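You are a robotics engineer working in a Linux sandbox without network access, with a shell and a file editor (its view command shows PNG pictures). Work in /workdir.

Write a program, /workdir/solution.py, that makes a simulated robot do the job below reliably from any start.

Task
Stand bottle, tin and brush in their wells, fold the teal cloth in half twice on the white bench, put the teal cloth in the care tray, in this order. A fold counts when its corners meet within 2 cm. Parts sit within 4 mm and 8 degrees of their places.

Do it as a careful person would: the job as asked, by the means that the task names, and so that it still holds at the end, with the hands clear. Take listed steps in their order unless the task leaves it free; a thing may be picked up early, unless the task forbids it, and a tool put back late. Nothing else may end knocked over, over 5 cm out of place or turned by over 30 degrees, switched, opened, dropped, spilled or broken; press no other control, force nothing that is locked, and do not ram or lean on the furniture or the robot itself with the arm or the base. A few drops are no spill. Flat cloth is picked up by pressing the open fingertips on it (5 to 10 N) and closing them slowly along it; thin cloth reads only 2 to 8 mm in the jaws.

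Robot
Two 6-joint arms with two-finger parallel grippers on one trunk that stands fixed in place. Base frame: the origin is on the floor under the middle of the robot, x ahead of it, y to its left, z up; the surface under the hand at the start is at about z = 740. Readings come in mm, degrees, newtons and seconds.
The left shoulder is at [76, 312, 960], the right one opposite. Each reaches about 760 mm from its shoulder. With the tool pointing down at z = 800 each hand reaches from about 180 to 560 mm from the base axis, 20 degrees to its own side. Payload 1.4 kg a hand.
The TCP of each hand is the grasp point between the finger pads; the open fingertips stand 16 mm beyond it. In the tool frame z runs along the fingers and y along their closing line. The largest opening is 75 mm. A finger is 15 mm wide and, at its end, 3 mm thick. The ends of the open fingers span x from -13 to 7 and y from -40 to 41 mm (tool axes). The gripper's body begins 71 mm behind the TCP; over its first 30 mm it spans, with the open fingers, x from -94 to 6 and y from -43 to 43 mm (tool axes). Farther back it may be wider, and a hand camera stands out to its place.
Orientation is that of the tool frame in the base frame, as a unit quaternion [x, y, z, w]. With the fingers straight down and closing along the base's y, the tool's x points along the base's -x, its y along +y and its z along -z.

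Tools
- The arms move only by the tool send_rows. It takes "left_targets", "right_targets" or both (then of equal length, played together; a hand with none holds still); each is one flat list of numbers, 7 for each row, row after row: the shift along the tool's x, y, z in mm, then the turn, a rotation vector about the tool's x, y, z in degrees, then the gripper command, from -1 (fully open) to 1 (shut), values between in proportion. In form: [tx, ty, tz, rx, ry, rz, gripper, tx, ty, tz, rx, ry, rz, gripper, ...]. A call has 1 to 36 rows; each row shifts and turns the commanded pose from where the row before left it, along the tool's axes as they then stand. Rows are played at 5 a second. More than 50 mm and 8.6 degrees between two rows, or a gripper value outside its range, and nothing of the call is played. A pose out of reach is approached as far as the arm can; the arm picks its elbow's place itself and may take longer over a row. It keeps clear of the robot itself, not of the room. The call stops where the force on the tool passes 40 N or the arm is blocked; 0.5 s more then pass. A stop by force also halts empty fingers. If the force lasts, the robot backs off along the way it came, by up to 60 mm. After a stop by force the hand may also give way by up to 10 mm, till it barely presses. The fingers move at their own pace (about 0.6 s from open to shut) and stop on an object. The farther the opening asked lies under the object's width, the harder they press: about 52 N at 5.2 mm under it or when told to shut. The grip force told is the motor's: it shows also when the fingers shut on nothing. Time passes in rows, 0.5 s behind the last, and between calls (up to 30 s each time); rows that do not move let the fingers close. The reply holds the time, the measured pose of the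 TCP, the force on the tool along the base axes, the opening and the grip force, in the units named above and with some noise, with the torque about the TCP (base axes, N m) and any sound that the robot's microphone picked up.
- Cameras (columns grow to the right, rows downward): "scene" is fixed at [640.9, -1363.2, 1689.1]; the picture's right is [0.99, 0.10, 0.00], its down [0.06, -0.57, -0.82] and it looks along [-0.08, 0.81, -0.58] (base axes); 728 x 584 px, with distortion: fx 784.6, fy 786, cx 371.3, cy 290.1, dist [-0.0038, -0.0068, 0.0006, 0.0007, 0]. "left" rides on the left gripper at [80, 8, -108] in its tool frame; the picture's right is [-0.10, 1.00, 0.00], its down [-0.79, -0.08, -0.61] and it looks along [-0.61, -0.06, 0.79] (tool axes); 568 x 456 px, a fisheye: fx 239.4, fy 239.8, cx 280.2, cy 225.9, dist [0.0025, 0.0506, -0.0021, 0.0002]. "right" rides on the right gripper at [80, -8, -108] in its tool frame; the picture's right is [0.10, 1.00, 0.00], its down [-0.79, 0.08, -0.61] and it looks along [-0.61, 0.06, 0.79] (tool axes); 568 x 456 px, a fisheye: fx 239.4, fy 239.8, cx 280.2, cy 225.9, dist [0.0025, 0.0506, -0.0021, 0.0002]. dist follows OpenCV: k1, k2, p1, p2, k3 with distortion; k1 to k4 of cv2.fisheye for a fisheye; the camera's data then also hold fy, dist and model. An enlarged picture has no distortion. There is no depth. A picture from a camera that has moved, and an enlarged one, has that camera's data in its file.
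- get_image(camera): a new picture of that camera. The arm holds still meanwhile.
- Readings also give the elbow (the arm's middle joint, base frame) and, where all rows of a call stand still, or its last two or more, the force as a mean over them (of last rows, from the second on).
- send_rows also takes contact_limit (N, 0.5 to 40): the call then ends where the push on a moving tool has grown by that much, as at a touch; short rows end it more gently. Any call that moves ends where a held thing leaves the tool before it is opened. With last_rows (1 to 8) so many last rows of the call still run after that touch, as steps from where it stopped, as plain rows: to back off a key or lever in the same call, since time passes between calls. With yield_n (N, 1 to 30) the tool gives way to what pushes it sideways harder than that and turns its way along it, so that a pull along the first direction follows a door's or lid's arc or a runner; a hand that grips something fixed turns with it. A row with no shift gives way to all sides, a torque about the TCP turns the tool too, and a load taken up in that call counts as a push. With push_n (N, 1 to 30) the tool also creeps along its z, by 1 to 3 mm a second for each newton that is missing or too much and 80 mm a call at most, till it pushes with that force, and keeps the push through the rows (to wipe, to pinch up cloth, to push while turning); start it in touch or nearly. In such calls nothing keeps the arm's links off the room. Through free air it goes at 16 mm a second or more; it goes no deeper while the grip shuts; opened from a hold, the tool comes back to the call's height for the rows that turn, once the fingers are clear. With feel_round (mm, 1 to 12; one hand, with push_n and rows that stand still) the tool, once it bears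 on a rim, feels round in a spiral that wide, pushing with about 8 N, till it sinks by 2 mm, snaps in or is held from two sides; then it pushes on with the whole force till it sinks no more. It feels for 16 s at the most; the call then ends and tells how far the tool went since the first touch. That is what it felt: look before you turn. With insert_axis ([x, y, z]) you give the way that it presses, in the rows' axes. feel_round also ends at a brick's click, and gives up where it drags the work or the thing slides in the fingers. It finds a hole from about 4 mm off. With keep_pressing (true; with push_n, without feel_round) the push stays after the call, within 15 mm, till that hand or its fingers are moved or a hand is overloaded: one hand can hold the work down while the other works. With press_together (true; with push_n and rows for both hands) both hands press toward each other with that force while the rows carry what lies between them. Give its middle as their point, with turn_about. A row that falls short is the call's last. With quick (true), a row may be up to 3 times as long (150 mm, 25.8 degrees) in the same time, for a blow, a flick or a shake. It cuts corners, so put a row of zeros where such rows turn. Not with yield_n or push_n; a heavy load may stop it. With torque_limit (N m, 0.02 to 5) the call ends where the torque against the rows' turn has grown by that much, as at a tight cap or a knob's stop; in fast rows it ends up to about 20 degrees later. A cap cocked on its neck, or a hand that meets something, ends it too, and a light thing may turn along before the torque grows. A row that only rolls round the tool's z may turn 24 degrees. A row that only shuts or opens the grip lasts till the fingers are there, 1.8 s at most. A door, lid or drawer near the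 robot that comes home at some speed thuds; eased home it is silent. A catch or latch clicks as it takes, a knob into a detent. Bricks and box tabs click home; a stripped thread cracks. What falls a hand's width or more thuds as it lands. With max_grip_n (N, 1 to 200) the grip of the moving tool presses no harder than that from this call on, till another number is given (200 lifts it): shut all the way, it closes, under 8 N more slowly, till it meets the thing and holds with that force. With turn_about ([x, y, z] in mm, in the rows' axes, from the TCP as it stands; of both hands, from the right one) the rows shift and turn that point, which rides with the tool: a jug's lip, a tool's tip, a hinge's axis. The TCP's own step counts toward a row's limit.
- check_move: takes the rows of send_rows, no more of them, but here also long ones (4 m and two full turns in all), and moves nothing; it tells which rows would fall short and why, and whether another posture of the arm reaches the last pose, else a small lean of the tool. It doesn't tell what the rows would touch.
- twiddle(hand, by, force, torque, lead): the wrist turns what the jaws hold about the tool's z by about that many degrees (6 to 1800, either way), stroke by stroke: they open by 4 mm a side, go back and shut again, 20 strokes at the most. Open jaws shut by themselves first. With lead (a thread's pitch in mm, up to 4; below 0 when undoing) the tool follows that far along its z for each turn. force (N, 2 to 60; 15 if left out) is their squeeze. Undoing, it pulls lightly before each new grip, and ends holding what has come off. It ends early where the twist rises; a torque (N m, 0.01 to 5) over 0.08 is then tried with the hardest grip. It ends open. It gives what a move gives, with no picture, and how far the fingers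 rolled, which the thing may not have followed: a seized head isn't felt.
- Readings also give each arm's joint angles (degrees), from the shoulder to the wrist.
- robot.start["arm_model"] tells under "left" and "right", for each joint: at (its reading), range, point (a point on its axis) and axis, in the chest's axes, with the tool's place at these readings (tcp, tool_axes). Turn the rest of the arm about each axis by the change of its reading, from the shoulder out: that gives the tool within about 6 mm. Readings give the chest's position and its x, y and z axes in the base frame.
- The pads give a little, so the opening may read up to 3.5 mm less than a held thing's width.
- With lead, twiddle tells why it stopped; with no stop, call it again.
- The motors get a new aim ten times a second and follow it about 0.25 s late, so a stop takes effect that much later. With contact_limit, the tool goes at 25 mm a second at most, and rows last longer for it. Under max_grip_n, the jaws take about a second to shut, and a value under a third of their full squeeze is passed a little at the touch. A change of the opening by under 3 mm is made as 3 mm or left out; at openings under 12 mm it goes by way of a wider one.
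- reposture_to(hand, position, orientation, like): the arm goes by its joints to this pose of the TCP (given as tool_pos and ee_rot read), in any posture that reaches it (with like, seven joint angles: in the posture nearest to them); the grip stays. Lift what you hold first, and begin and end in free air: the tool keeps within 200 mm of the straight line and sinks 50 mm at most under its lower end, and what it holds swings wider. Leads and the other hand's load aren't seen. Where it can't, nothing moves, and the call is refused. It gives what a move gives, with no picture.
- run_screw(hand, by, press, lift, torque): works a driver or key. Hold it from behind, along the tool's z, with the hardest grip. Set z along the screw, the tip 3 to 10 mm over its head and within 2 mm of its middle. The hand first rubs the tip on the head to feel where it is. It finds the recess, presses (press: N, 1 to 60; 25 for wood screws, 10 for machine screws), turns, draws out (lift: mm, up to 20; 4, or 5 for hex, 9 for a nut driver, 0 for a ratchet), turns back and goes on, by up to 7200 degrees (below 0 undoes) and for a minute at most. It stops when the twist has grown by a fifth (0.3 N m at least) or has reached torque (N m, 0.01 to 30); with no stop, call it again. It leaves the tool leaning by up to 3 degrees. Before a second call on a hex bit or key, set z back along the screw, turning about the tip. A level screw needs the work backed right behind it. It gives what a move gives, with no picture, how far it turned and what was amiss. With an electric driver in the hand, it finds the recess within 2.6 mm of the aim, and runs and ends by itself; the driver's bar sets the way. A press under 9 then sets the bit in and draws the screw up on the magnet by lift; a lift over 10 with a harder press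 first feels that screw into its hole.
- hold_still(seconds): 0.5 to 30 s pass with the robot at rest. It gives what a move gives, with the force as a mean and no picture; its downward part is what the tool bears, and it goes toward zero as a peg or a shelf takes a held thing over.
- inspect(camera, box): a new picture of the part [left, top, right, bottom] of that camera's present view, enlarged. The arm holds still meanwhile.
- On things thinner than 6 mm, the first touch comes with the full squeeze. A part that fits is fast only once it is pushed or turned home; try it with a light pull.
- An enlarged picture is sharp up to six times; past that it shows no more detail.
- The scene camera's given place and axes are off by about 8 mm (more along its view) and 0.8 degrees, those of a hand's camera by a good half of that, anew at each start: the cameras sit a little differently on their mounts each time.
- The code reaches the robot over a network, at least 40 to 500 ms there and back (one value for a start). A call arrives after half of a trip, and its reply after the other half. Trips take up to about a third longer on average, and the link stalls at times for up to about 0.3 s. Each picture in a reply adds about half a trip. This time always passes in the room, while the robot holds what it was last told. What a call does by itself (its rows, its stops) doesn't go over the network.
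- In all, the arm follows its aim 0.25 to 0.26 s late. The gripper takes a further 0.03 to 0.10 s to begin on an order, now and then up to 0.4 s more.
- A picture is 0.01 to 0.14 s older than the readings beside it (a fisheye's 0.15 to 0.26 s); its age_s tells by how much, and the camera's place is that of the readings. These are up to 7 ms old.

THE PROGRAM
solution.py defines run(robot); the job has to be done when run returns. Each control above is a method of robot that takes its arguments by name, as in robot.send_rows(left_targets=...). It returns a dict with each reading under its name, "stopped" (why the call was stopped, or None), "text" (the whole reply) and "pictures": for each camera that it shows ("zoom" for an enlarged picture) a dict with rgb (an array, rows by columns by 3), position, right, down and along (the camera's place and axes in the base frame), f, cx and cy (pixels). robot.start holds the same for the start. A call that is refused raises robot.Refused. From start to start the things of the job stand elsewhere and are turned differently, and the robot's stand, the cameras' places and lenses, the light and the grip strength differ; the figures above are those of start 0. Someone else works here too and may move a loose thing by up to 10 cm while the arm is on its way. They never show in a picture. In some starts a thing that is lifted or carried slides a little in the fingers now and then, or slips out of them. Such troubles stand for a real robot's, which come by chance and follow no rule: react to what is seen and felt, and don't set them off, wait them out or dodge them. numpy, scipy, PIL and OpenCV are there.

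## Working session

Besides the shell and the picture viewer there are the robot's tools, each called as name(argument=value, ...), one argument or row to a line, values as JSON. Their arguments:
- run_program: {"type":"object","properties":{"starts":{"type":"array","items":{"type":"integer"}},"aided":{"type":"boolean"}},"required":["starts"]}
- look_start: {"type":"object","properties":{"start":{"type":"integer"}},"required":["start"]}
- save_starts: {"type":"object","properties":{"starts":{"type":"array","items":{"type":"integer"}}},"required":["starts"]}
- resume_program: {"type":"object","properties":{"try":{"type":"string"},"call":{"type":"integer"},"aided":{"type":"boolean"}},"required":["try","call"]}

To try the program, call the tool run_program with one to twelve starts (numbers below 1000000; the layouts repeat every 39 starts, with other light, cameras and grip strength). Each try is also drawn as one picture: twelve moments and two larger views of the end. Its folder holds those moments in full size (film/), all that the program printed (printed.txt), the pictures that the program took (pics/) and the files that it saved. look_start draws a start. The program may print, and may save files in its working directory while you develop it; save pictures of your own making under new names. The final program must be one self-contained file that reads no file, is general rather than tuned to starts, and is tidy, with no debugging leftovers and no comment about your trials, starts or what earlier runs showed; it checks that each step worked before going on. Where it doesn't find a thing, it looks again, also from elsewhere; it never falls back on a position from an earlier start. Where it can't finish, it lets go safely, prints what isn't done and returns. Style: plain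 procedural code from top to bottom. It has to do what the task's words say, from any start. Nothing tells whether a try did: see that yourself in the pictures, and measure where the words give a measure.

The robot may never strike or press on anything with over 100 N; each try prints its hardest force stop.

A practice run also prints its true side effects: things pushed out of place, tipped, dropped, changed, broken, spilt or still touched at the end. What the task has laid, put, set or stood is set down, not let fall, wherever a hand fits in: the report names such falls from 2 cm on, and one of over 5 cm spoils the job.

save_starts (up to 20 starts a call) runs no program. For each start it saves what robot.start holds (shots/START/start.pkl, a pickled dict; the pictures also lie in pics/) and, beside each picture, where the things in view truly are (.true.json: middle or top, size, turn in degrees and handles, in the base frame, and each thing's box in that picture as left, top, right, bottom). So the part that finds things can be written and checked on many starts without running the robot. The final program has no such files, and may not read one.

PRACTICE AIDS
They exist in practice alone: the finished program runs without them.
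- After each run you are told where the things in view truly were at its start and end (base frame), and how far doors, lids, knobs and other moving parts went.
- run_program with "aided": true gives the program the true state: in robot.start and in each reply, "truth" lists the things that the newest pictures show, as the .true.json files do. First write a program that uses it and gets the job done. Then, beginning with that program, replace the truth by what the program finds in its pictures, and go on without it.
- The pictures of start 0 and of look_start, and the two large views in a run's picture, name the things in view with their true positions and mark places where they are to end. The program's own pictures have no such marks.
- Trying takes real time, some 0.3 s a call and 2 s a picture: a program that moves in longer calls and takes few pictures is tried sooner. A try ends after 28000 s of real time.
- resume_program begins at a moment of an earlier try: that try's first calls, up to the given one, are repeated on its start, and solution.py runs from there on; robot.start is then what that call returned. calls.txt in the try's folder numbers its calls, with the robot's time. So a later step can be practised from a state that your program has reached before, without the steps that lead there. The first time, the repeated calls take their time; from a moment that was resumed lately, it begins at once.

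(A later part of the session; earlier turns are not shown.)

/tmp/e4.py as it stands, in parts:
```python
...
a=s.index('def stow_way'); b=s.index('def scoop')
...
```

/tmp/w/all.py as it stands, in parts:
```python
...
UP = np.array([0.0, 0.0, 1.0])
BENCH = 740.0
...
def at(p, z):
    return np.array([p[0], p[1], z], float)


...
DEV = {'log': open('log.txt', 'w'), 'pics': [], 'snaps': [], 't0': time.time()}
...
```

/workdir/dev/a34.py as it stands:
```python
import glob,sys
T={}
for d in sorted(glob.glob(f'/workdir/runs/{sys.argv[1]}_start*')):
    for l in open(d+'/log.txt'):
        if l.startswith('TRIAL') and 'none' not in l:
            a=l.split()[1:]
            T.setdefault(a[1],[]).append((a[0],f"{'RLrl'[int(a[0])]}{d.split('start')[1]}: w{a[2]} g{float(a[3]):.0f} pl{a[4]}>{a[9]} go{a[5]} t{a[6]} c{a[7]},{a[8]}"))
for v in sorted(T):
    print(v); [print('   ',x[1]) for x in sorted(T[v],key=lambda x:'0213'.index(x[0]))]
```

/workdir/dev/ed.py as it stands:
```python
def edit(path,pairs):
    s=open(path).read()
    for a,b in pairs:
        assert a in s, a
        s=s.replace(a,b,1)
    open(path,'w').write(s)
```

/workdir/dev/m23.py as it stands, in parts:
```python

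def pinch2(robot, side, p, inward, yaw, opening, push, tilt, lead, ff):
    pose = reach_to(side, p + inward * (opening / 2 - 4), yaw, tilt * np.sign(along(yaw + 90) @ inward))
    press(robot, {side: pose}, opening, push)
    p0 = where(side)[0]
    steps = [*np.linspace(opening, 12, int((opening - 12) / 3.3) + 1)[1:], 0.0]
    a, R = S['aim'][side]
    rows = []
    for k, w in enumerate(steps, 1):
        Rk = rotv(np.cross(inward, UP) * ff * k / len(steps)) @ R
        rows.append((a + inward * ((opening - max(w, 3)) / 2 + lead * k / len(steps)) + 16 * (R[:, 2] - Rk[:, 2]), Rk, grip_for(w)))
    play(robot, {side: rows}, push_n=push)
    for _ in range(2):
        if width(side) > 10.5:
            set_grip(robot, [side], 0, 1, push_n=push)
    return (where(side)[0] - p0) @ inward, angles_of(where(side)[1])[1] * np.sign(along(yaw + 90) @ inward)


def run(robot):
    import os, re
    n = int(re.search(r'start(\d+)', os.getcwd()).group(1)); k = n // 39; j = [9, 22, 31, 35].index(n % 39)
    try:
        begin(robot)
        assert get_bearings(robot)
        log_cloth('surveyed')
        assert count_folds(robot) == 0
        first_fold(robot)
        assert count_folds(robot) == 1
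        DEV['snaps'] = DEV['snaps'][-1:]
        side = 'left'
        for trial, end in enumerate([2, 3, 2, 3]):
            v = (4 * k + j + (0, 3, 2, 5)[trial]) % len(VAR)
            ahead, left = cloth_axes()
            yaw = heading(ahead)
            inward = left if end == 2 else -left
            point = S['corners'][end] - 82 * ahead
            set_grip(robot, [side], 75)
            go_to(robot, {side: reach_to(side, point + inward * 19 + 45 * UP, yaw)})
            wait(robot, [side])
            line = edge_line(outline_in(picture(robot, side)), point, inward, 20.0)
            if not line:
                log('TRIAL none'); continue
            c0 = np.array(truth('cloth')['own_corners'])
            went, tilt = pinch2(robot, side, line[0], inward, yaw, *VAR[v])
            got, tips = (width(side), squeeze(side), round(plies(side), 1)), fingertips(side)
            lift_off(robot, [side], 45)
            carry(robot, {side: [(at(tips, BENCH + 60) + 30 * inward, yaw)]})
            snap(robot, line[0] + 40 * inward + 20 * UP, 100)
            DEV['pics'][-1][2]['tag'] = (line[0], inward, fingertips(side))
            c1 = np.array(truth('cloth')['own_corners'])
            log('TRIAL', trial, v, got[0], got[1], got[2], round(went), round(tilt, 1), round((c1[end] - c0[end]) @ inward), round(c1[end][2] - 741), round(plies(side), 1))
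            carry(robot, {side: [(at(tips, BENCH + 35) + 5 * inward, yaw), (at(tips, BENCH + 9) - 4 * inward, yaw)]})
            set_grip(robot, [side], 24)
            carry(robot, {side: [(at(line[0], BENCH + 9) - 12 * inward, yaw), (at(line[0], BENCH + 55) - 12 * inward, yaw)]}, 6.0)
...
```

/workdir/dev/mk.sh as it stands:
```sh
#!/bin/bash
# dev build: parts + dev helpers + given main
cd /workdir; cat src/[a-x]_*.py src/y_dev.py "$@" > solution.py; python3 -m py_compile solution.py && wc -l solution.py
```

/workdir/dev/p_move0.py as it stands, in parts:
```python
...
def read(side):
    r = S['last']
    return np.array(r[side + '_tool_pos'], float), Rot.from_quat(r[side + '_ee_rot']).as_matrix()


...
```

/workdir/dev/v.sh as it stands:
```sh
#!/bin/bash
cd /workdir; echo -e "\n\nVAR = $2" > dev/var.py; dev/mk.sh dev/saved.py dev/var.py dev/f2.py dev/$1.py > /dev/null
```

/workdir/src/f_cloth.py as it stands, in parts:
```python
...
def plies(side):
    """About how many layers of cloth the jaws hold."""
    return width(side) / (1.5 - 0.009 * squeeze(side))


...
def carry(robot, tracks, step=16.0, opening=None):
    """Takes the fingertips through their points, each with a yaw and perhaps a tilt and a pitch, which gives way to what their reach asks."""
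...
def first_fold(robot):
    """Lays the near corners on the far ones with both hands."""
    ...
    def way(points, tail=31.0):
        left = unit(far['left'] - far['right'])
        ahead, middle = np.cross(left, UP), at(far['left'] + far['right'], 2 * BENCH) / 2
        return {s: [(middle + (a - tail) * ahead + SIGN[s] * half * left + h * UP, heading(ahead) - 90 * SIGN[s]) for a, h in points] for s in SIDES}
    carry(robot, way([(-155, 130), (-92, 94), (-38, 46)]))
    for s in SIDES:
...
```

View /workdir/dev/last.png

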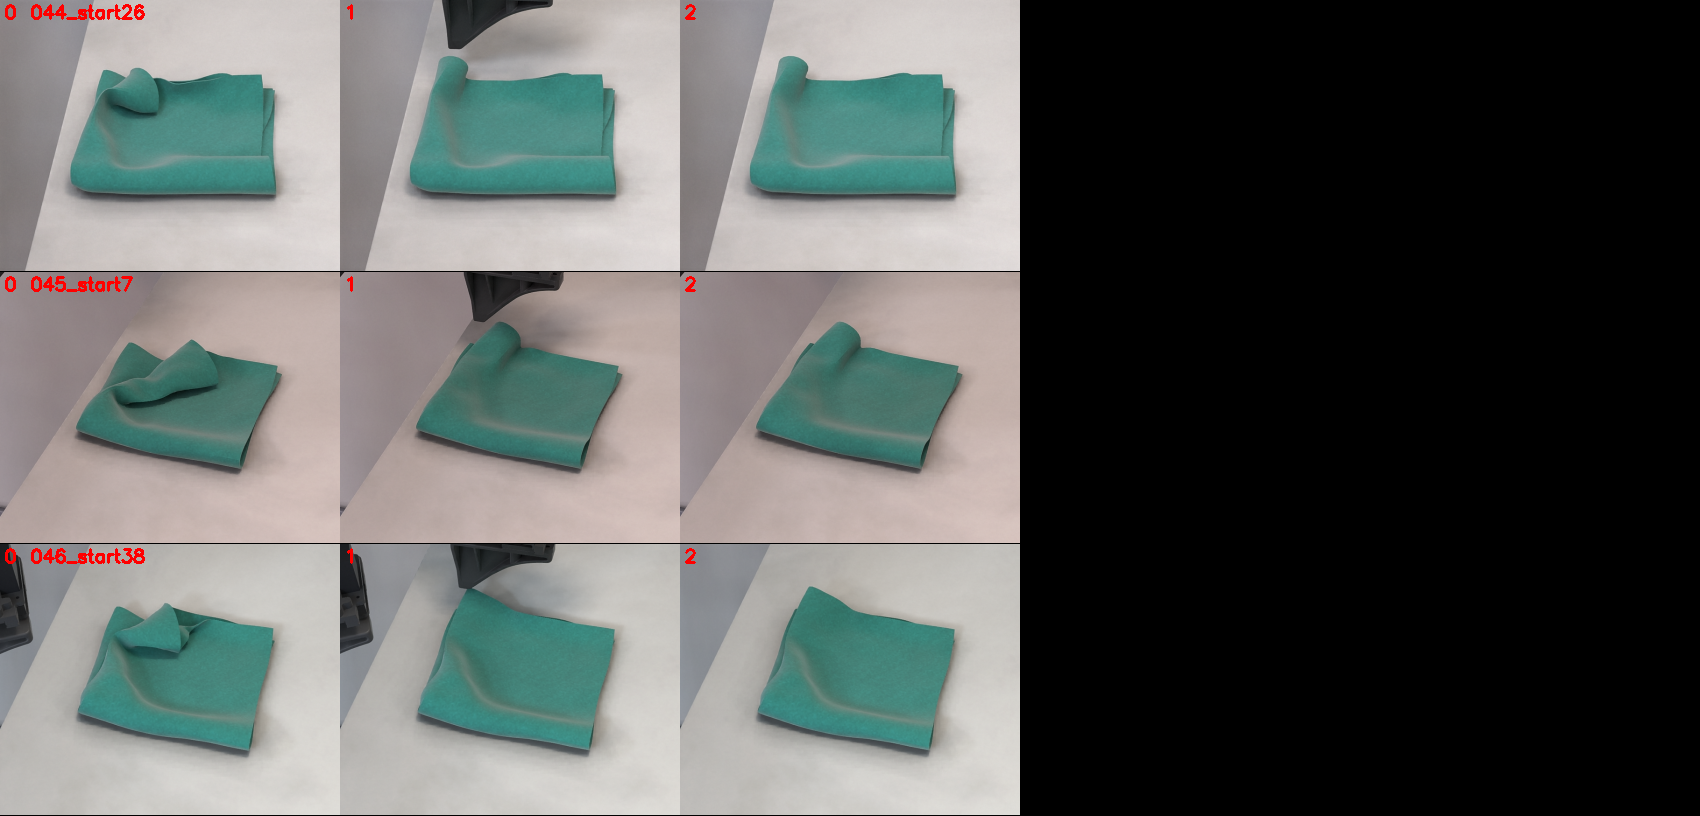

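```bash
cd /workdir; python3 - <<'E'
import sys; sys.path.insert(0,'dev'); from ed import edit
edit('src/f_cloth.py',[("ahead, middle = np.cross(left, UP), at(far['left'] + far['right'], 2 * BENCH) / 2\n","ahead, middle = np.cross(left, UP), at(far['left'] + far['right'], 2 * BENCH) / 2\n        middle = middle + DEV.get('bias', 0) * left  #DEV\n")])
s=open('dev/m23.py').read()
s=s.replace("def pinch2(robot, side, p, inward, yaw, opening, push, tilt, lead, ff):\n","def pinch2(robot, side, p, inward, yaw, opening, push, tilt, lead, ff, inset):\n    p = p + inset * inward\n")
s=s.replace("        first_fold(robot)\n","        DEV['bias'] = 5\n        first_fold(robot)\n").replace("(0, 3, 2, 5)","(0, 1, 2, 3)").replace("- 82 * ahead","- (82 if trial < 2 else 42) * ahead").replace("(4 * k + j +","(k + j +")
s=s.replace("round(plies(side), 1))\n            carry(robot, {side: [(at(tips, BENCH + 35)","round(plies(side), 1), round((c0[3 - end] - c0[end]) @ inward))\n            carry(robot, {side: [(at(tips, BENCH + 35)")
open('dev/m27.py','w').write(s)
s=open('dev/a34.py').read().replace('''c{a[7]},{a[8]}"''','''c{a[7]},{a[8]} off{a[10:]}"''')
open('dev/a34.py','w').write(s)
E
dev/v.sh m27 "[(46,10,1.5,10,0,0),(44,10,0.7,5,0,8),(44,10,0,0,0,14),(52,10,0,0,0,14)]"
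```

```text
(no output)
```

run_program(
  starts=[9,22,31,35,48,61,70,74,87,100,109,113],
  aided=true,
)

```text
start 9: the program ran to its end; ended at 266 s after 168 calls; force stops 0; side effects: none; picture: runs/047_start9/film.png
truly, at the start (base frame, mm): polish bottle middle [583.0, 402.0, 797.0], turned 16.0 degrees; wax tin middle [348.0, 379.0, 756.0], turned -12.0 degrees; upholstery brush middle [430.0, 552.0, 758.0], turned 23.0 degrees; teal cloth middle [472.0, 139.0, 741.0], its own corners [[297.0, 318.0, 741.0], [297.0, -25.0, 741.0], [638.0, -33.0, 741.0], [639.0, 311.0, 741.0]], 100% lying open; white bench top [595.0, 135.0, 740.0], turned -90.0 degrees; care tray top [411.0, -175.0, 744.0], turned -90.0 degrees; care tray middle [445.0, -175.0, 752.0], turned -90.0 degrees
truly, at the end (base frame, mm): polish bottle middle [583.0, 402.0, 797.0], turned 16.0 degrees; wax tin middle [348.0, 379.0, 756.0], turned -12.0 degrees; upholstery brush middle [430.0, 552.0, 758.0], turned 23.0 degrees; teal cloth middle [392.0, 176.0, 744.0], its own corners [[467.0, 316.0, 743.0], [478.0, 29.0, 741.0], [466.0, 0.0, 741.0], [474.0, 329.0, 741.0]], 50% lying open; white bench top [595.0, 135.0, 740.0], turned -90.0 degrees; care tray top [411.0, -175.0, 744.0], turned -90.0 degrees; care tray middle [445.0, -175.0, 752.0], turned -90.0 degrees

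start 22: the program ran to its end; ended at 255 s after 147 calls; force stops 0; side effects: none; picture: runs/047_start22/film.png
truly, at the start (base frame, mm): polish bottle middle [565.0, 404.0, 797.0], turned 11.0 degrees; wax tin middle [473.0, 426.0, 756.0], turned -64.0 degrees; upholstery brush middle [325.0, 354.0, 758.0], turned -99.0 degrees; teal cloth middle [490.0, 110.0, 741.0], its own corners [[335.0, 307.0, 741.0], [298.0, -35.0, 741.0], [636.0, -79.0, 741.0], [674.0, 262.0, 741.0]], 100% lying open; white bench top [545.0, 85.0, 740.0], turned -90.0 degrees; care tray top [361.0, -225.0, 744.0], turned -90.0 degrees; care tray middle [395.0, -225.0, 752.0], turned -90.0 degrees
truly, at the end (base frame, mm): polish bottle middle [565.0, 404.0, 797.0], turned 11.0 degrees; wax tin middle [473.0, 426.0, 756.0], turned -64.0 degrees; upholstery brush middle [314.0, 375.0, 755.0], turned -129.0 degrees; teal cloth middle [410.0, 92.0, 744.0], its own corners [[482.0, 264.0, 743.0], [480.0, -75.0, 747.0], [482.0, -75.0, 741.0], [478.0, 267.0, 741.0]], 48% lying open; white bench top [545.0, 85.0, 740.0], turned -90.0 degrees; care tray top [361.0, -225.0, 744.0], turned -90.0 degrees; care tray middle [395.0, -225.0, 752.0], turned -90.0 degrees

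start 31: the program ran to its end; ended at 263 s after 156 calls; force stops 0; side effects: none; picture: runs/047_start31/film.png
truly, at the start (base frame, mm): polish bottle middle [504.0, 446.0, 797.0], turned -155.0 degrees; wax tin middle [378.0, 519.0, 756.0], turned 102.0 degrees; upholstery brush middle [320.0, 422.0, 758.0], turned -87.0 degrees; teal cloth middle [465.0, 178.0, 741.0], its own corners [[260.0, 322.0, 741.0], [323.0, -16.0, 741.0], [660.0, 40.0, 741.0], [597.0, 378.0, 741.0]], 100% lying open; white bench top [545.0, 135.0, 740.0], turned -90.0 degrees; care tray top [361.0, -175.0, 744.0], turned -90.0 degrees; care tray middle [395.0, -175.0, 752.0], turned -90.0 degrees
truly, at the end (base frame, mm): polish bottle middle [504.0, 446.0, 797.0], turned -155.0 degrees; wax tin middle [378.0, 519.0, 756.0], turned 102.0 degrees; upholstery brush middle [320.0, 422.0, 758.0], turned -87.0 degrees; teal cloth middle [399.0, 183.0, 744.0], its own corners [[466.0, 346.0, 748.0], [485.0, 28.0, 758.0], [478.0, 18.0, 743.0], [447.0, 348.0, 741.0]], 52% lying open; white bench top [545.0, 135.0, 740.0], turned -90.0 degrees; care tray top [361.0, -175.0, 744.0], turned -90.0 degrees; care tray middle [395.0, -175.0, 752.0], turned -90.0 degrees

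start 35: the program ran to its end; ended at 167 s after 135 calls; force stops 0; side effects: none; picture: runs/047_start35/film.png
truly, at the start (base frame, mm): polish bottle middle [411.0, 470.0, 797.0], turned -111.0 degrees; wax tin middle [302.0, 489.0, 756.0], turned 40.0 degrees; upholstery brush middle [300.0, 381.0, 758.0], turned 31.0 degrees; teal cloth middle [395.0, 98.0, 741.0], its own corners [[220.0, 277.0, 741.0], [220.0, -66.0, 741.0], [561.0, -74.0, 741.0], [562.0, 270.0, 741.0]], 100% lying open; white bench top [495.0, 85.0, 740.0], turned -90.0 degrees; care tray top [311.0, -225.0, 744.0], turned -90.0 degrees; care tray middle [345.0, -225.0, 752.0], turned -90.0 degrees
truly, at the end (base frame, mm): polish bottle middle [411.0, 470.0, 797.0], turned -111.0 degrees; wax tin middle [302.0, 489.0, 756.0], turned 40.0 degrees; upholstery brush middle [300.0, 381.0, 758.0], turned 31.0 degrees; teal cloth middle [429.0, 60.0, 743.0], its own corners [[500.0, 234.0, 754.0], [525.0, -63.0, 741.0], [514.0, -95.0, 741.0], [489.0, 239.0, 741.0]], 51% lying open; white bench top [495.0, 85.0, 740.0], turned -90.0 degrees; care tray top [311.0, -225.0, 744.0], turned -90.0 degrees; care tray middle [345.0, -225.0, 752.0], turned -90.0 degrees; pen pot middle [755.0, 565.0, 789.0], turned -90.0 degrees

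start 48: the program ran to its end; ended at 223 s after 169 calls; force stops 0; side effects: none; picture: runs/047_start48/film.png
truly, at the start (base frame, mm): polish bottle middle [583.0, 402.0, 797.0], turned 16.0 degrees; wax tin middle [348.0, 379.0, 756.0], turned -12.0 degrees; upholstery brush middle [430.0, 552.0, 758.0], turned 23.0 degrees; teal cloth middle [472.0, 139.0, 741.0], its own corners [[297.0, 318.0, 741.0], [297.0, -25.0, 741.0], [638.0, -33.0, 741.0], [639.0, 311.0, 741.0]], 100% lying open; white bench top [595.0, 135.0, 740.0], turned -90.0 degrees; care tray top [411.0, -175.0, 744.0], turned -90.0 degrees; care tray middle [445.0, -175.0, 752.0], turned -90.0 degrees
truly, at the end (base frame, mm): polish bottle middle [583.0, 402.0, 797.0], turned 16.0 degrees; wax tin middle [348.0, 379.0, 756.0], turned -12.0 degrees; upholstery brush middle [430.0, 552.0, 758.0], turned 23.0 degrees; teal cloth middle [415.0, 174.0, 744.0], its own corners [[473.0, 350.0, 762.0], [499.0, 17.0, 756.0], [487.0, 8.0, 741.0], [487.0, 343.0, 741.0]], 49% lying open; white bench top [595.0, 135.0, 740.0], turned -90.0 degrees; care tray top [411.0, -175.0, 744.0], turned -90.0 degrees; care tray middle [445.0, -175.0, 752.0], turned -90.0 degrees

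start 61: the program ran to its end; ended at 279 s after 158 calls; force stops 0; side effects: none; picture: runs/047_start61/film.png
truly, at the start (base frame, mm): polish bottle middle [565.0, 404.0, 797.0], turned 11.0 degrees; wax tin middle [473.0, 426.0, 756.0], turned -64.0 degrees; upholstery brush middle [325.0, 354.0, 758.0], turned -99.0 degrees; teal cloth middle [490.0, 110.0, 741.0], its own corners [[335.0, 307.0, 741.0], [298.0, -35.0, 741.0], [636.0, -79.0, 741.0], [674.0, 262.0, 741.0]], 100% lying open; white bench top [545.0, 85.0, 740.0], turned -90.0 degrees; care tray top [361.0, -225.0, 744.0], turned -90.0 degrees; care tray middle [395.0, -225.0, 752.0], turned -90.0 degrees
truly, at the end (base frame, mm): polish bottle middle [565.0, 404.0, 797.0], turned 11.0 degrees; wax tin middle [473.0, 426.0, 756.0], turned -64.0 degrees; upholstery brush middle [325.0, 354.0, 758.0], turned -99.0 degrees; teal cloth middle [408.0, 162.0, 744.0], its own corners [[462.0, 318.0, 746.0], [448.0, 49.0, 742.0], [496.0, -8.0, 741.0], [475.0, 329.0, 741.0]], 51% lying open; white bench top [545.0, 85.0, 740.0], turned -90.0 degrees; care tray top [361.0, -225.0, 744.0], turned -90.0 degrees; care tray middle [395.0, -225.0, 752.0], turned -90.0 degrees

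start 70: the program ran to its end; ended at 177 s after 122 calls; force stops 0; side effects: none; picture: runs/047_start70/film.png
truly, at the start (base frame, mm): polish bottle middle [504.0, 446.0, 797.0], turned -155.0 degrees; wax tin middle [379.0, 519.0, 756.0], turned 102.0 degrees; upholstery brush middle [320.0, 422.0, 758.0], turned -87.0 degrees; teal cloth middle [465.0, 178.0, 741.0], its own corners [[260.0, 321.0, 741.0], [323.0, -16.0, 741.0], [660.0, 40.0, 741.0], [597.0, 377.0, 741.0]], 100% lying open; white bench top [545.0, 135.0, 740.0], turned -90.0 degrees; care tray top [361.0, -175.0, 744.0], turned -90.0 degrees; care tray middle [395.0, -175.0, 752.0], turned -90.0 degrees
truly, at the end (base frame, mm): polish bottle middle [504.0, 446.0, 797.0], turned -155.0 degrees; wax tin middle [379.0, 519.0, 756.0], turned 102.0 degrees; upholstery brush middle [320.0, 422.0, 758.0], turned -87.0 degrees; teal cloth middle [399.0, 86.0, 745.0], its own corners [[473.0, 258.0, 754.0], [479.0, -63.0, 745.0], [471.0, -63.0, 741.0], [468.0, 259.0, 741.0]], 48% lying open; white bench top [545.0, 135.0, 740.0], turned -90.0 degrees; care tray top [361.0, -175.0, 744.0], turned -90.0 degrees; care tray middle [395.0, -175.0, 752.0], turned -90.0 degrees

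start 74: the program ran to its end; ended at 222 s after 171 calls; force stops 0; side effects: none; picture: runs/047_start74/film.png
truly, at the start (base frame, mm): polish bottle middle [411.0, 470.0, 797.0], turned -111.0 degrees; wax tin middle [302.0, 489.0, 756.0], turned 40.0 degrees; upholstery brush middle [300.0, 381.0, 758.0], turned 31.0 degrees; teal cloth middle [395.0, 98.0, 741.0], its own corners [[220.0, 277.0, 741.0], [220.0, -66.0, 741.0], [561.0, -74.0, 741.0], [562.0, 270.0, 741.0]], 100% lying open; white bench top [495.0, 85.0, 740.0], turned -90.0 degrees; care tray top [311.0, -225.0, 744.0], turned -90.0 degrees; care tray middle [345.0, -225.0, 752.0], turned -90.0 degrees
truly, at the end (base frame, mm): polish bottle middle [411.0, 470.0, 797.0], turned -111.0 degrees; wax tin middle [302.0, 489.0, 756.0], turned 40.0 degrees; upholstery brush middle [300.0, 381.0, 758.0], turned 31.0 degrees; teal cloth middle [405.0, 149.0, 744.0], its own corners [[475.0, 318.0, 745.0], [498.0, 15.0, 751.0], [480.0, -22.0, 742.0], [458.0, 314.0, 741.0]], 49% lying open; white bench top [495.0, 85.0, 740.0], turned -90.0 degrees; care tray top [311.0, -225.0, 744.0], turned -90.0 degrees; care tray middle [345.0, -225.0, 752.0], turned -90.0 degrees

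start 87: the program ran to its end; ended at 283 s after 170 calls; force stops 0; side effects: none; picture: runs/047_start87/film.png
truly, at the start (base frame, mm): polish bottle middle [583.0, 402.0, 797.0], turned 16.0 degrees; wax tin middle [348.0, 379.0, 756.0], turned -12.0 degrees; upholstery brush middle [430.0, 552.0, 758.0], turned 23.0 degrees; teal cloth middle [472.0, 139.0, 741.0], its own corners [[297.0, 318.0, 741.0], [297.0, -25.0, 741.0], [638.0, -33.0, 741.0], [639.0, 311.0, 741.0]], 100% lying open; white bench top [595.0, 135.0, 740.0], turned -90.0 degrees; care tray top [411.0, -175.0, 744.0], turned -90.0 degrees; care tray middle [445.0, -175.0, 752.0], turned -90.0 degrees
truly, at the end (base frame, mm): polish bottle middle [583.0, 402.0, 797.0], turned 16.0 degrees; wax tin middle [348.0, 379.0, 756.0], turned -12.0 degrees; upholstery brush middle [430.0, 552.0, 758.0], turned 23.0 degrees; teal cloth middle [400.0, 200.0, 743.0], its own corners [[459.0, 375.0, 741.0], [489.0, 54.0, 757.0], [477.0, 32.0, 741.0], [463.0, 368.0, 741.0]], 50% lying open; white bench top [595.0, 135.0, 740.0], turned -90.0 degrees; care tray top [411.0, -175.0, 744.0], turned -90.0 degrees; care tray middle [445.0, -175.0, 752.0], turned -90.0 degrees

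start 100: the program ran to its end; ended at 181 s after 119 calls; force stops 0; side effects: none; picture: runs/047_start100/film.png
truly, at the start (base frame, mm): polish bottle middle [565.0, 404.0, 797.0], turned 11.0 degrees; wax tin middle [473.0, 426.0, 756.0], turned -64.0 degrees; upholstery brush middle [325.0, 354.0, 758.0], turned -99.0 degrees; teal cloth middle [490.0, 110.0, 741.0], its own corners [[335.0, 307.0, 741.0], [298.0, -35.0, 741.0], [636.0, -79.0, 741.0], [674.0, 262.0, 741.0]], 100% lying open; white bench top [545.0, 85.0, 740.0], turned -90.0 degrees; care tray top [361.0, -225.0, 744.0], turned -90.0 degrees; care tray middle [395.0, -225.0, 752.0], turned -90.0 degrees
truly, at the end (base frame, mm): polish bottle middle [565.0, 404.0, 797.0], turned 11.0 degrees; wax tin middle [473.0, 426.0, 756.0], turned -64.0 degrees; upholstery brush middle [325.0, 354.0, 758.0], turned -99.0 degrees; teal cloth middle [392.0, 48.0, 745.0], its own corners [[473.0, 217.0, 750.0], [451.0, -113.0, 757.0], [458.0, -113.0, 745.0], [467.0, 220.0, 741.0]], 48% lying open; white bench top [545.0, 85.0, 740.0], turned -90.0 degrees; care tray top [361.0, -225.0, 744.0], turned -90.0 degrees; care tray middle [395.0, -225.0, 752.0], turned -90.0 degrees

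start 109: the program ran to its end; ended at 251 s after 158 calls; force stops 0; side effects: none; picture: runs/047_start109/film.png
truly, at the start (base frame, mm): polish bottle middle [504.0, 446.0, 797.0], turned -155.0 degrees; wax tin middle [379.0, 519.0, 756.0], turned 102.0 degrees; upholstery brush middle [320.0, 422.0, 758.0], turned -87.0 degrees; teal cloth middle [465.0, 178.0, 741.0], its own corners [[260.0, 321.0, 741.0], [323.0, -16.0, 741.0], [660.0, 40.0, 741.0], [597.0, 377.0, 741.0]], 100% lying open; white bench top [545.0, 135.0, 740.0], turned -90.0 degrees; care tray top [361.0, -175.0, 744.0], turned -90.0 degrees; care tray middle [395.0, -175.0, 752.0], turned -90.0 degrees
truly, at the end (base frame, mm): polish bottle middle [504.0, 446.0, 797.0], turned -155.0 degrees; wax tin middle [379.0, 519.0, 756.0], turned 102.0 degrees; upholstery brush middle [320.0, 422.0, 758.0], turned -87.0 degrees; teal cloth middle [403.0, 183.0, 744.0], its own corners [[479.0, 331.0, 748.0], [485.0, 31.0, 742.0], [481.0, 12.0, 741.0], [461.0, 312.0, 741.0]], 49% lying open; white bench top [545.0, 135.0, 740.0], turned -90.0 degrees; care tray top [361.0, -175.0, 744.0], turned -90.0 degrees; care tray middle [395.0, -175.0, 752.0], turned -90.0 degrees

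start 113: the program ran to its end; ended at 238 s after 169 calls; force stops 0; side effects: none; picture: runs/047_start113/film.png
truly, at the start (base frame, mm): polish bottle middle [411.0, 470.0, 797.0], turned -111.0 degrees; wax tin middle [302.0, 489.0, 756.0], turned 40.0 degrees; upholstery brush middle [300.0, 381.0, 758.0], turned 31.0 degrees; teal cloth middle [395.0, 98.0, 741.0], its own corners [[220.0, 277.0, 741.0], [220.0, -66.0, 741.0], [561.0, -74.0, 741.0], [562.0, 270.0, 741.0]], 100% lying open; white bench top [495.0, 85.0, 740.0], turned -90.0 degrees; care tray top [311.0, -225.0, 744.0], turned -90.0 degrees; care tray middle [345.0, -225.0, 752.0], turned -90.0 degrees
truly, at the end (base frame, mm): polish bottle middle [411.0, 470.0, 797.0], turned -111.0 degrees; wax tin middle [302.0, 489.0, 756.0], turned 40.0 degrees; upholstery brush middle [300.0, 381.0, 758.0], turned 31.0 degrees; teal cloth middle [388.0, 129.0, 743.0], its own corners [[445.0, 302.0, 744.0], [489.0, -17.0, 751.0], [483.0, -32.0, 741.0], [450.0, 266.0, 741.0]], 51% lying open; white bench top [495.0, 85.0, 740.0], turned -90.0 degrees; care tray top [311.0, -225.0, 744.0], turned -90.0 degrees; care tray middle [345.0, -225.0, 752.0], turned -90.0 degrees
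```

```bash
cd /workdir; python3 dev/a34.py 047
```

```text
0
    R109: w4.1 g11 pl2.9>2.1 go15 t-1.9 c15,54 off['14']
    R74: w4.3 g11 pl3.1>2.8 go16 t-2.3 c31,42 off['14']
    R9: w2.7 g54 pl2.7>2.7 go14 t-1.8 c24,62 off['15']
    r31: w2.9 g54 pl2.8>2.9 go15 t-1.9 c51,56 off['13']
    r61: w2.6 g14 pl1.9>1.9 go15 t-1.5 c55,52 off['44']
    r87: w6.3 g29 pl5.1>3.0 go15 t-1.3 c64,63 off['14']
    l113: w8.8 g30 pl7.1>5.7 go25 t0.8 c78,59 off['-12']
    l48: w3.8 g17 pl2.8>1.9 go23 t1.0 c2,0 off['16']
1
    R113: w8.4 g28 pl6.8>2.8 go7 t-3.6 c30,46 off['10']
    R22: w3.7 g12 pl2.7>2.4 go10 t-2.6 c46,76 off['13']
    R48: w7.8 g27 pl6.2>6.0 go8 t-2.8 c22,64 off['13']
    r100: w4.1 g17 pl3.0>3.0 go1 t-4.6 c43,37 off['5']
    r35: w2.7 g6 pl1.9>1.7 go5 t-3.5 c-22,1 off['-27']
    r70: w4.0 g54 pl3.9>3.9 go0 t-4.6 c55,40 off['6']
    L109: w4.3 g12 pl3.1>2.4 go10 t-2.5 c20,0 off['-3']
    L74: w4.3 g8 pl3.0>1.2 go12 t-2.3 c0,0 off['-2']
    L9: w3.6 g15 pl2.6>1.9 go12 t-1.8 c15,2 off['-1']
    l31: w4.0 g12 pl2.9>2.6 go11 t-2.2 c75,39 off['-1']
    l61: w3.7 g21 pl2.8>2.5 go12 t-1.1 c42,44 off['-5']
    l87: w3.3 g15 pl2.4>2.4 go11 t-2.1 c1,0 off['-5']
2
    R31: w3.6 g13 pl2.6>2.3 go9 t-2.7 c43,79 off['14']
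    R61: w2.6 g12 pl1.9>1.9 go6 t-3.8 c-6,0 off['12']
    R87: w3.3 g19 pl2.5>2.5 go10 t-3.0 c47,84 off['14']
    r109: w3.6 g12 pl2.6>2.0 go12 t-2.4 c-6,0 off['16']
    r74: w3.1 g8 pl2.2>1.6 go11 t-1.9 c-8,1 off['7']
    r9: w4.2 g20 pl3.2>1.9 go10 t-2.3 c-9,0 off['18']
    L113: w4.2 g13 pl3.0>2.0 go11 t-2.3 c-2,0 off['0']
    L48: w2.5 g8 pl1.8>1.7 go9 t-2.0 c-5,0 off['-2']
3
    R100: w4.1 g16 pl3.0>3.0 go4 t-5.1 c29,35 off['12']
    R35: w3.0 g53 pl2.9>2.6 go14 t-2.6 c53,30 off['14']
    R70: w9.8 g52 pl9.5>9.4 go11 t-3.2 c32,18 off['10']
    r113: w2.1 g53 pl2.1>2.1 go10 t-4.2 c6,0 off['12']
    r22: w3.4 g60 pl3.5>3.5 go7 t-3.8 c63,21 off['4']
    r48: w3.6 g14 pl2.6>2.5 go11 t-3.1 c60,43 off['16']
    L31: w2.5 g13 pl1.8>1.8 go10 t-2.1 c-4,0 off['-3']
    L61: w1.9 g60 pl2.0>2.0 go11 t-2.6 c-3,0 off['-1']
    L87: w2.4 g12 pl1.7>1.7 go11 t-2.4 c-3,0 off['-3']
    l109: w4.1 g7 pl2.9>2.4 go11 t-2.4 c71,39 off['-6']
    l74: w4.7 g11 pl3.4>2.3 go12 t-1.8 c33,0 off['-8']
    l9: w3.6 g7 pl2.5>2.2 go13 t-1.6 c10,0 off['-8']
```

```bash
cd /workdir && wc -l src/*.py && cat dev/mk.sh dev/v.sh dev/m20.py && cat src/y_dev.py
```

```text
   155 src/a_kin.py
   170 src/b_move.py
   176 src/c_see.py
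   376 src/d_survey.py
   238 src/e_plan.py
   238 src/e_things.py
   294 src/e_wells.py
   426 src/f_cloth.py
    43 src/g_run.py
   155 src/y_dev.py
  2271 total
#!/bin/bash
# dev build: parts + dev helpers + given main
cd /workdir; cat src/[a-x]_*.py src/y_dev.py "$@" > solution.py; python3 -m py_compile solution.py && wc -l solution.py
#!/bin/bash
cd /workdir; echo -e "\n\nVAR = $2" > dev/var.py; dev/mk.sh dev/saved.py dev/var.py dev/f2.py dev/$1.py > /dev/null


job = run


def run(robot):
    try:
        job(robot)
    finally:
        finish_dev()


# ---- dev helpers
import time, pickle
DEV = {'log': open('log.txt', 'w'), 'pics': [], 'snaps': [], 't0': time.time()}
np.set_printoptions(suppress=True, precision=1, linewidth=200)


def log(*a):
    print(*a, file=DEV['log'], flush=True)


def say(*a):
    print(*a); log(*a)


def note(reply):
    if 'left_tool_pos' in reply:
        S['last'] = reply
    if 'truth' in reply:
        DEV['truth'] = reply['truth']
    DEV['calls'] = DEV.get('calls', -1) + 1
    return reply


def log_play(paths, options):
    r = S['last']
    for s in paths:
        p, R = reading(s)
        log(f"  #{DEV['calls']} t{r['t']} {s[0]} n{len(paths[s])} p{where(s)[0]} d{p - S['aim'][s][0]} dR{vec_of(R @ S['aim'][s][1].T)} F{force(s)} w{width(s)} g{r[s + '_grasp_force']}", options or '', r['stopped'] or '')
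    extra = [l for l in r['text'].split('\n') if not l.startswith(('left_', 'right_', 'chest', 't:', 'right joints', 'left joints', 'stopped'))]
    extra = [l for l in extra if not l.startswith('stops so far')]
    if extra: log('     TEXT', extra)


def log_picture(name, cam):
    DEV['pics'].append((DEV['calls'], name, {k: v for k, v in cam.items() if k != 'rgb'}, {t['name'] + ('_top' if 'top' in t else ''): t for t in DEV.get('truth', [])}))
    log(f"  #{DEV['calls']} picture {name}", 'zoom' if 'model' not in cam else '')


def log_learn(cam, righted, seen):
    side = cam['side']
    if seen:
        log('  learn', side, 'before', seen[0] - cam['position'], vec_of(seen[1].T @ axes_of(cam)), 'after', seen[0] - righted['position'], vec_of(seen[1].T @ axes_of(righted)), 'tips', len(S['tips'][side]), S['errors'][side])
    else:
        log('  learn', side, 'nothing')


def truth(name, key='centre'):
    for t in DEV.get('truth', []):
        if name in t['name'] and key in t:
            return t


def snap(robot, centre, half):
    DEV['snaps'].append(close_up(robot, 'scene', around(np.array(centre, float), half))['rgb'])


def hand_snap(robot, side):
    DEV['snaps'].append(picture(robot, side)['rgb'])


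def tip_snap(robot, side):
    DEV['snaps'].append(picture(robot, side, [184, 130, 384, 290])['rgb'])


def sheet(cols=5, w=340, name='sheet.png'):
    ims = []
    for i in DEV['snaps']:
        k = min(w / i.shape[1], w * .8 / i.shape[0]); im = np.zeros((int(w * .8), w, 3), np.uint8)
        j = cv2.resize(i[:, :, ::-1], (int(i.shape[1] * k), int(i.shape[0] * k)), interpolation=cv2.INTER_AREA)
        im[:j.shape[0], :j.shape[1]] = j[:im.shape[0], :im.shape[1]]; cv2.putText(im, str(len(ims)), (4, 18), 0, .6, (0, 0, 255), 2); ims.append(im)
    while len(ims) % cols: ims.append(ims[0] * 0)
    if ims: cv2.imwrite(name, np.vstack([np.hstack(ims[i:i + cols]) for i in range(0, len(ims), cols)]))


def true_corners(tag='', out=None):
    t = truth('cloth')
    if not t: return None
    c = np.array(t['own_corners'])
    (out or log)(tag, 'CLOTH', c.astype(int).tolist(), 'top', t['top_z'], 'open', t['lies_open'], 'd03 %.0f d12 %.0f d01 %.0f d23 %.0f d02 %.0f d13 %.0f' % tuple(norm(c[i] - c[j]) for i, j in ((0, 3), (1, 2), (0, 1), (2, 3), (0, 2), (1, 3))))
    return c


def plain_state():
    return {k: v for k, v in S.items() if k != 'last'}


def finish_dev():
    sheet()
    pickle.dump({'pics': DEV['pics'], 'S': plain_state()}, open('dev.pkl', 'wb'))
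    log('real time', time.time() - DEV['t0'])


NAMES = {'bottle': 'polish bottle', 'tin': 'wax tin', 'brush': 'upholstery brush'}


def log_fit(kind, name, pose, agree, change=None):
    t = truth(NAMES[name]) if kind != 'well' else None
    mid = pose[0] + pose[1][:, 2] * BLOCKS[name][-1][4] / 2
    DEV['pics'][-1][2]['tag'] = (kind, name, pose)
    log('  FIT', kind, name, np.round(agree, 2).tolist(), 'foot', pose[0], 'tilt', np.degrees(pose[1][:2, 2]), '' if change is None else f'change {change[0]} {vec_of(change[1])}',
        '' if not t else f"true {t['centre']} tilt {t['tilt']} err {mid - t['centre']}")


def log_cloth(tag, *more):
    t = truth('cloth')
    cams = [m for m in more if isinstance(m, dict) and 'rgb' in m]
    more = [m for m in more if not (isinstance(m, dict) and 'rgb' in m)]
    if cams: DEV['snaps'].append(cams[0]['rgb'])
    if tag == 'measured': more += [S['corners'][:, :2].astype(int).tolist(), side_lengths(S['corners'])]
    log(tag, *more)
    if t:
        c = np.array(t['own_corners'], float)
        if 'T' not in DEV:
            m = S['corners'][:, :2]; a = c[:, :2] - c[:, :2].mean(0); b = m - m.mean(0)
            ang = np.degrees(np.arctan2(np.sum(a[:, 0] * b[:, 1] - a[:, 1] * b[:, 0]), np.sum(a * b)))
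            DEV['T'] = (rotv([0, 0, ang]), at(c.mean(0), 0), at(m.mean(0), 0))
        R, a, b = DEV['T']; c = (c - a) @ R.T + b
        log('   TRUE', np.round(c).astype(int).tolist(), 'top', t['top_z'], 'open', t['lies_open'], 'd03 %.0f d12 %.0f d01 %.0f d23 %.0f d02 %.0f d13 %.0f' % tuple(norm(c[i] - c[j]) for i, j in ((0, 3), (1, 2), (0, 1), (2, 3), (0, 2), (1, 3))))


def dev_grips(robot, sides):
    for s in sides:
        DEV['snaps'].append(picture(robot, s, [150, 110, 410, 320])['rgb'])


def dev_top(robot, side, middle, yaw):
    set_grip(robot, [side], 75)
    carry(robot, {side: [(at(middle, BENCH + 110) - 10 * along(yaw), yaw)]})
    wait(robot, [side])
    cam = picture(robot, side)
    grid = level_grid(np.zeros(3), (130, 130), 0.8)[::-1, ::-1].transpose(1, 0, 2) @ rotv([0, 0, yaw]).T + at(middle, BENCH + 8) - 26 * along(yaw + 90)
    im = sample(cam['rgb'], project(cam, grid)).copy()
    im[::25, ::25] = 255, 0, 0
    DEV['snaps'].append(im)


def dev_rel(robot, tag, centre=None, half=150):
    t = truth('cloth')
    snap(robot, centre if centre is not None else np.array(t['centre'], float), half)
    t = truth('cloth')
    if t:
        c = np.array(t['own_corners'], float)
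        say(tag, 'c3', c[3].astype(int).tolist(), str((c[:3] - c[3]).astype(int).tolist()).replace(', ', ','), 'max %.0f' % norm(c[:, None] - c[None]).max())


def resumed(robot):
    import os, re
    n = int(re.search(r'start(\d+)', os.getcwd()).group(1))
    begin(robot)
    S.update(SAVED[n])
    for camera in ('scene', *SIDES): picture(robot, camera)
    DEV['T'] = (np.eye(3), np.zeros(3), np.zeros(3))
    return n
```

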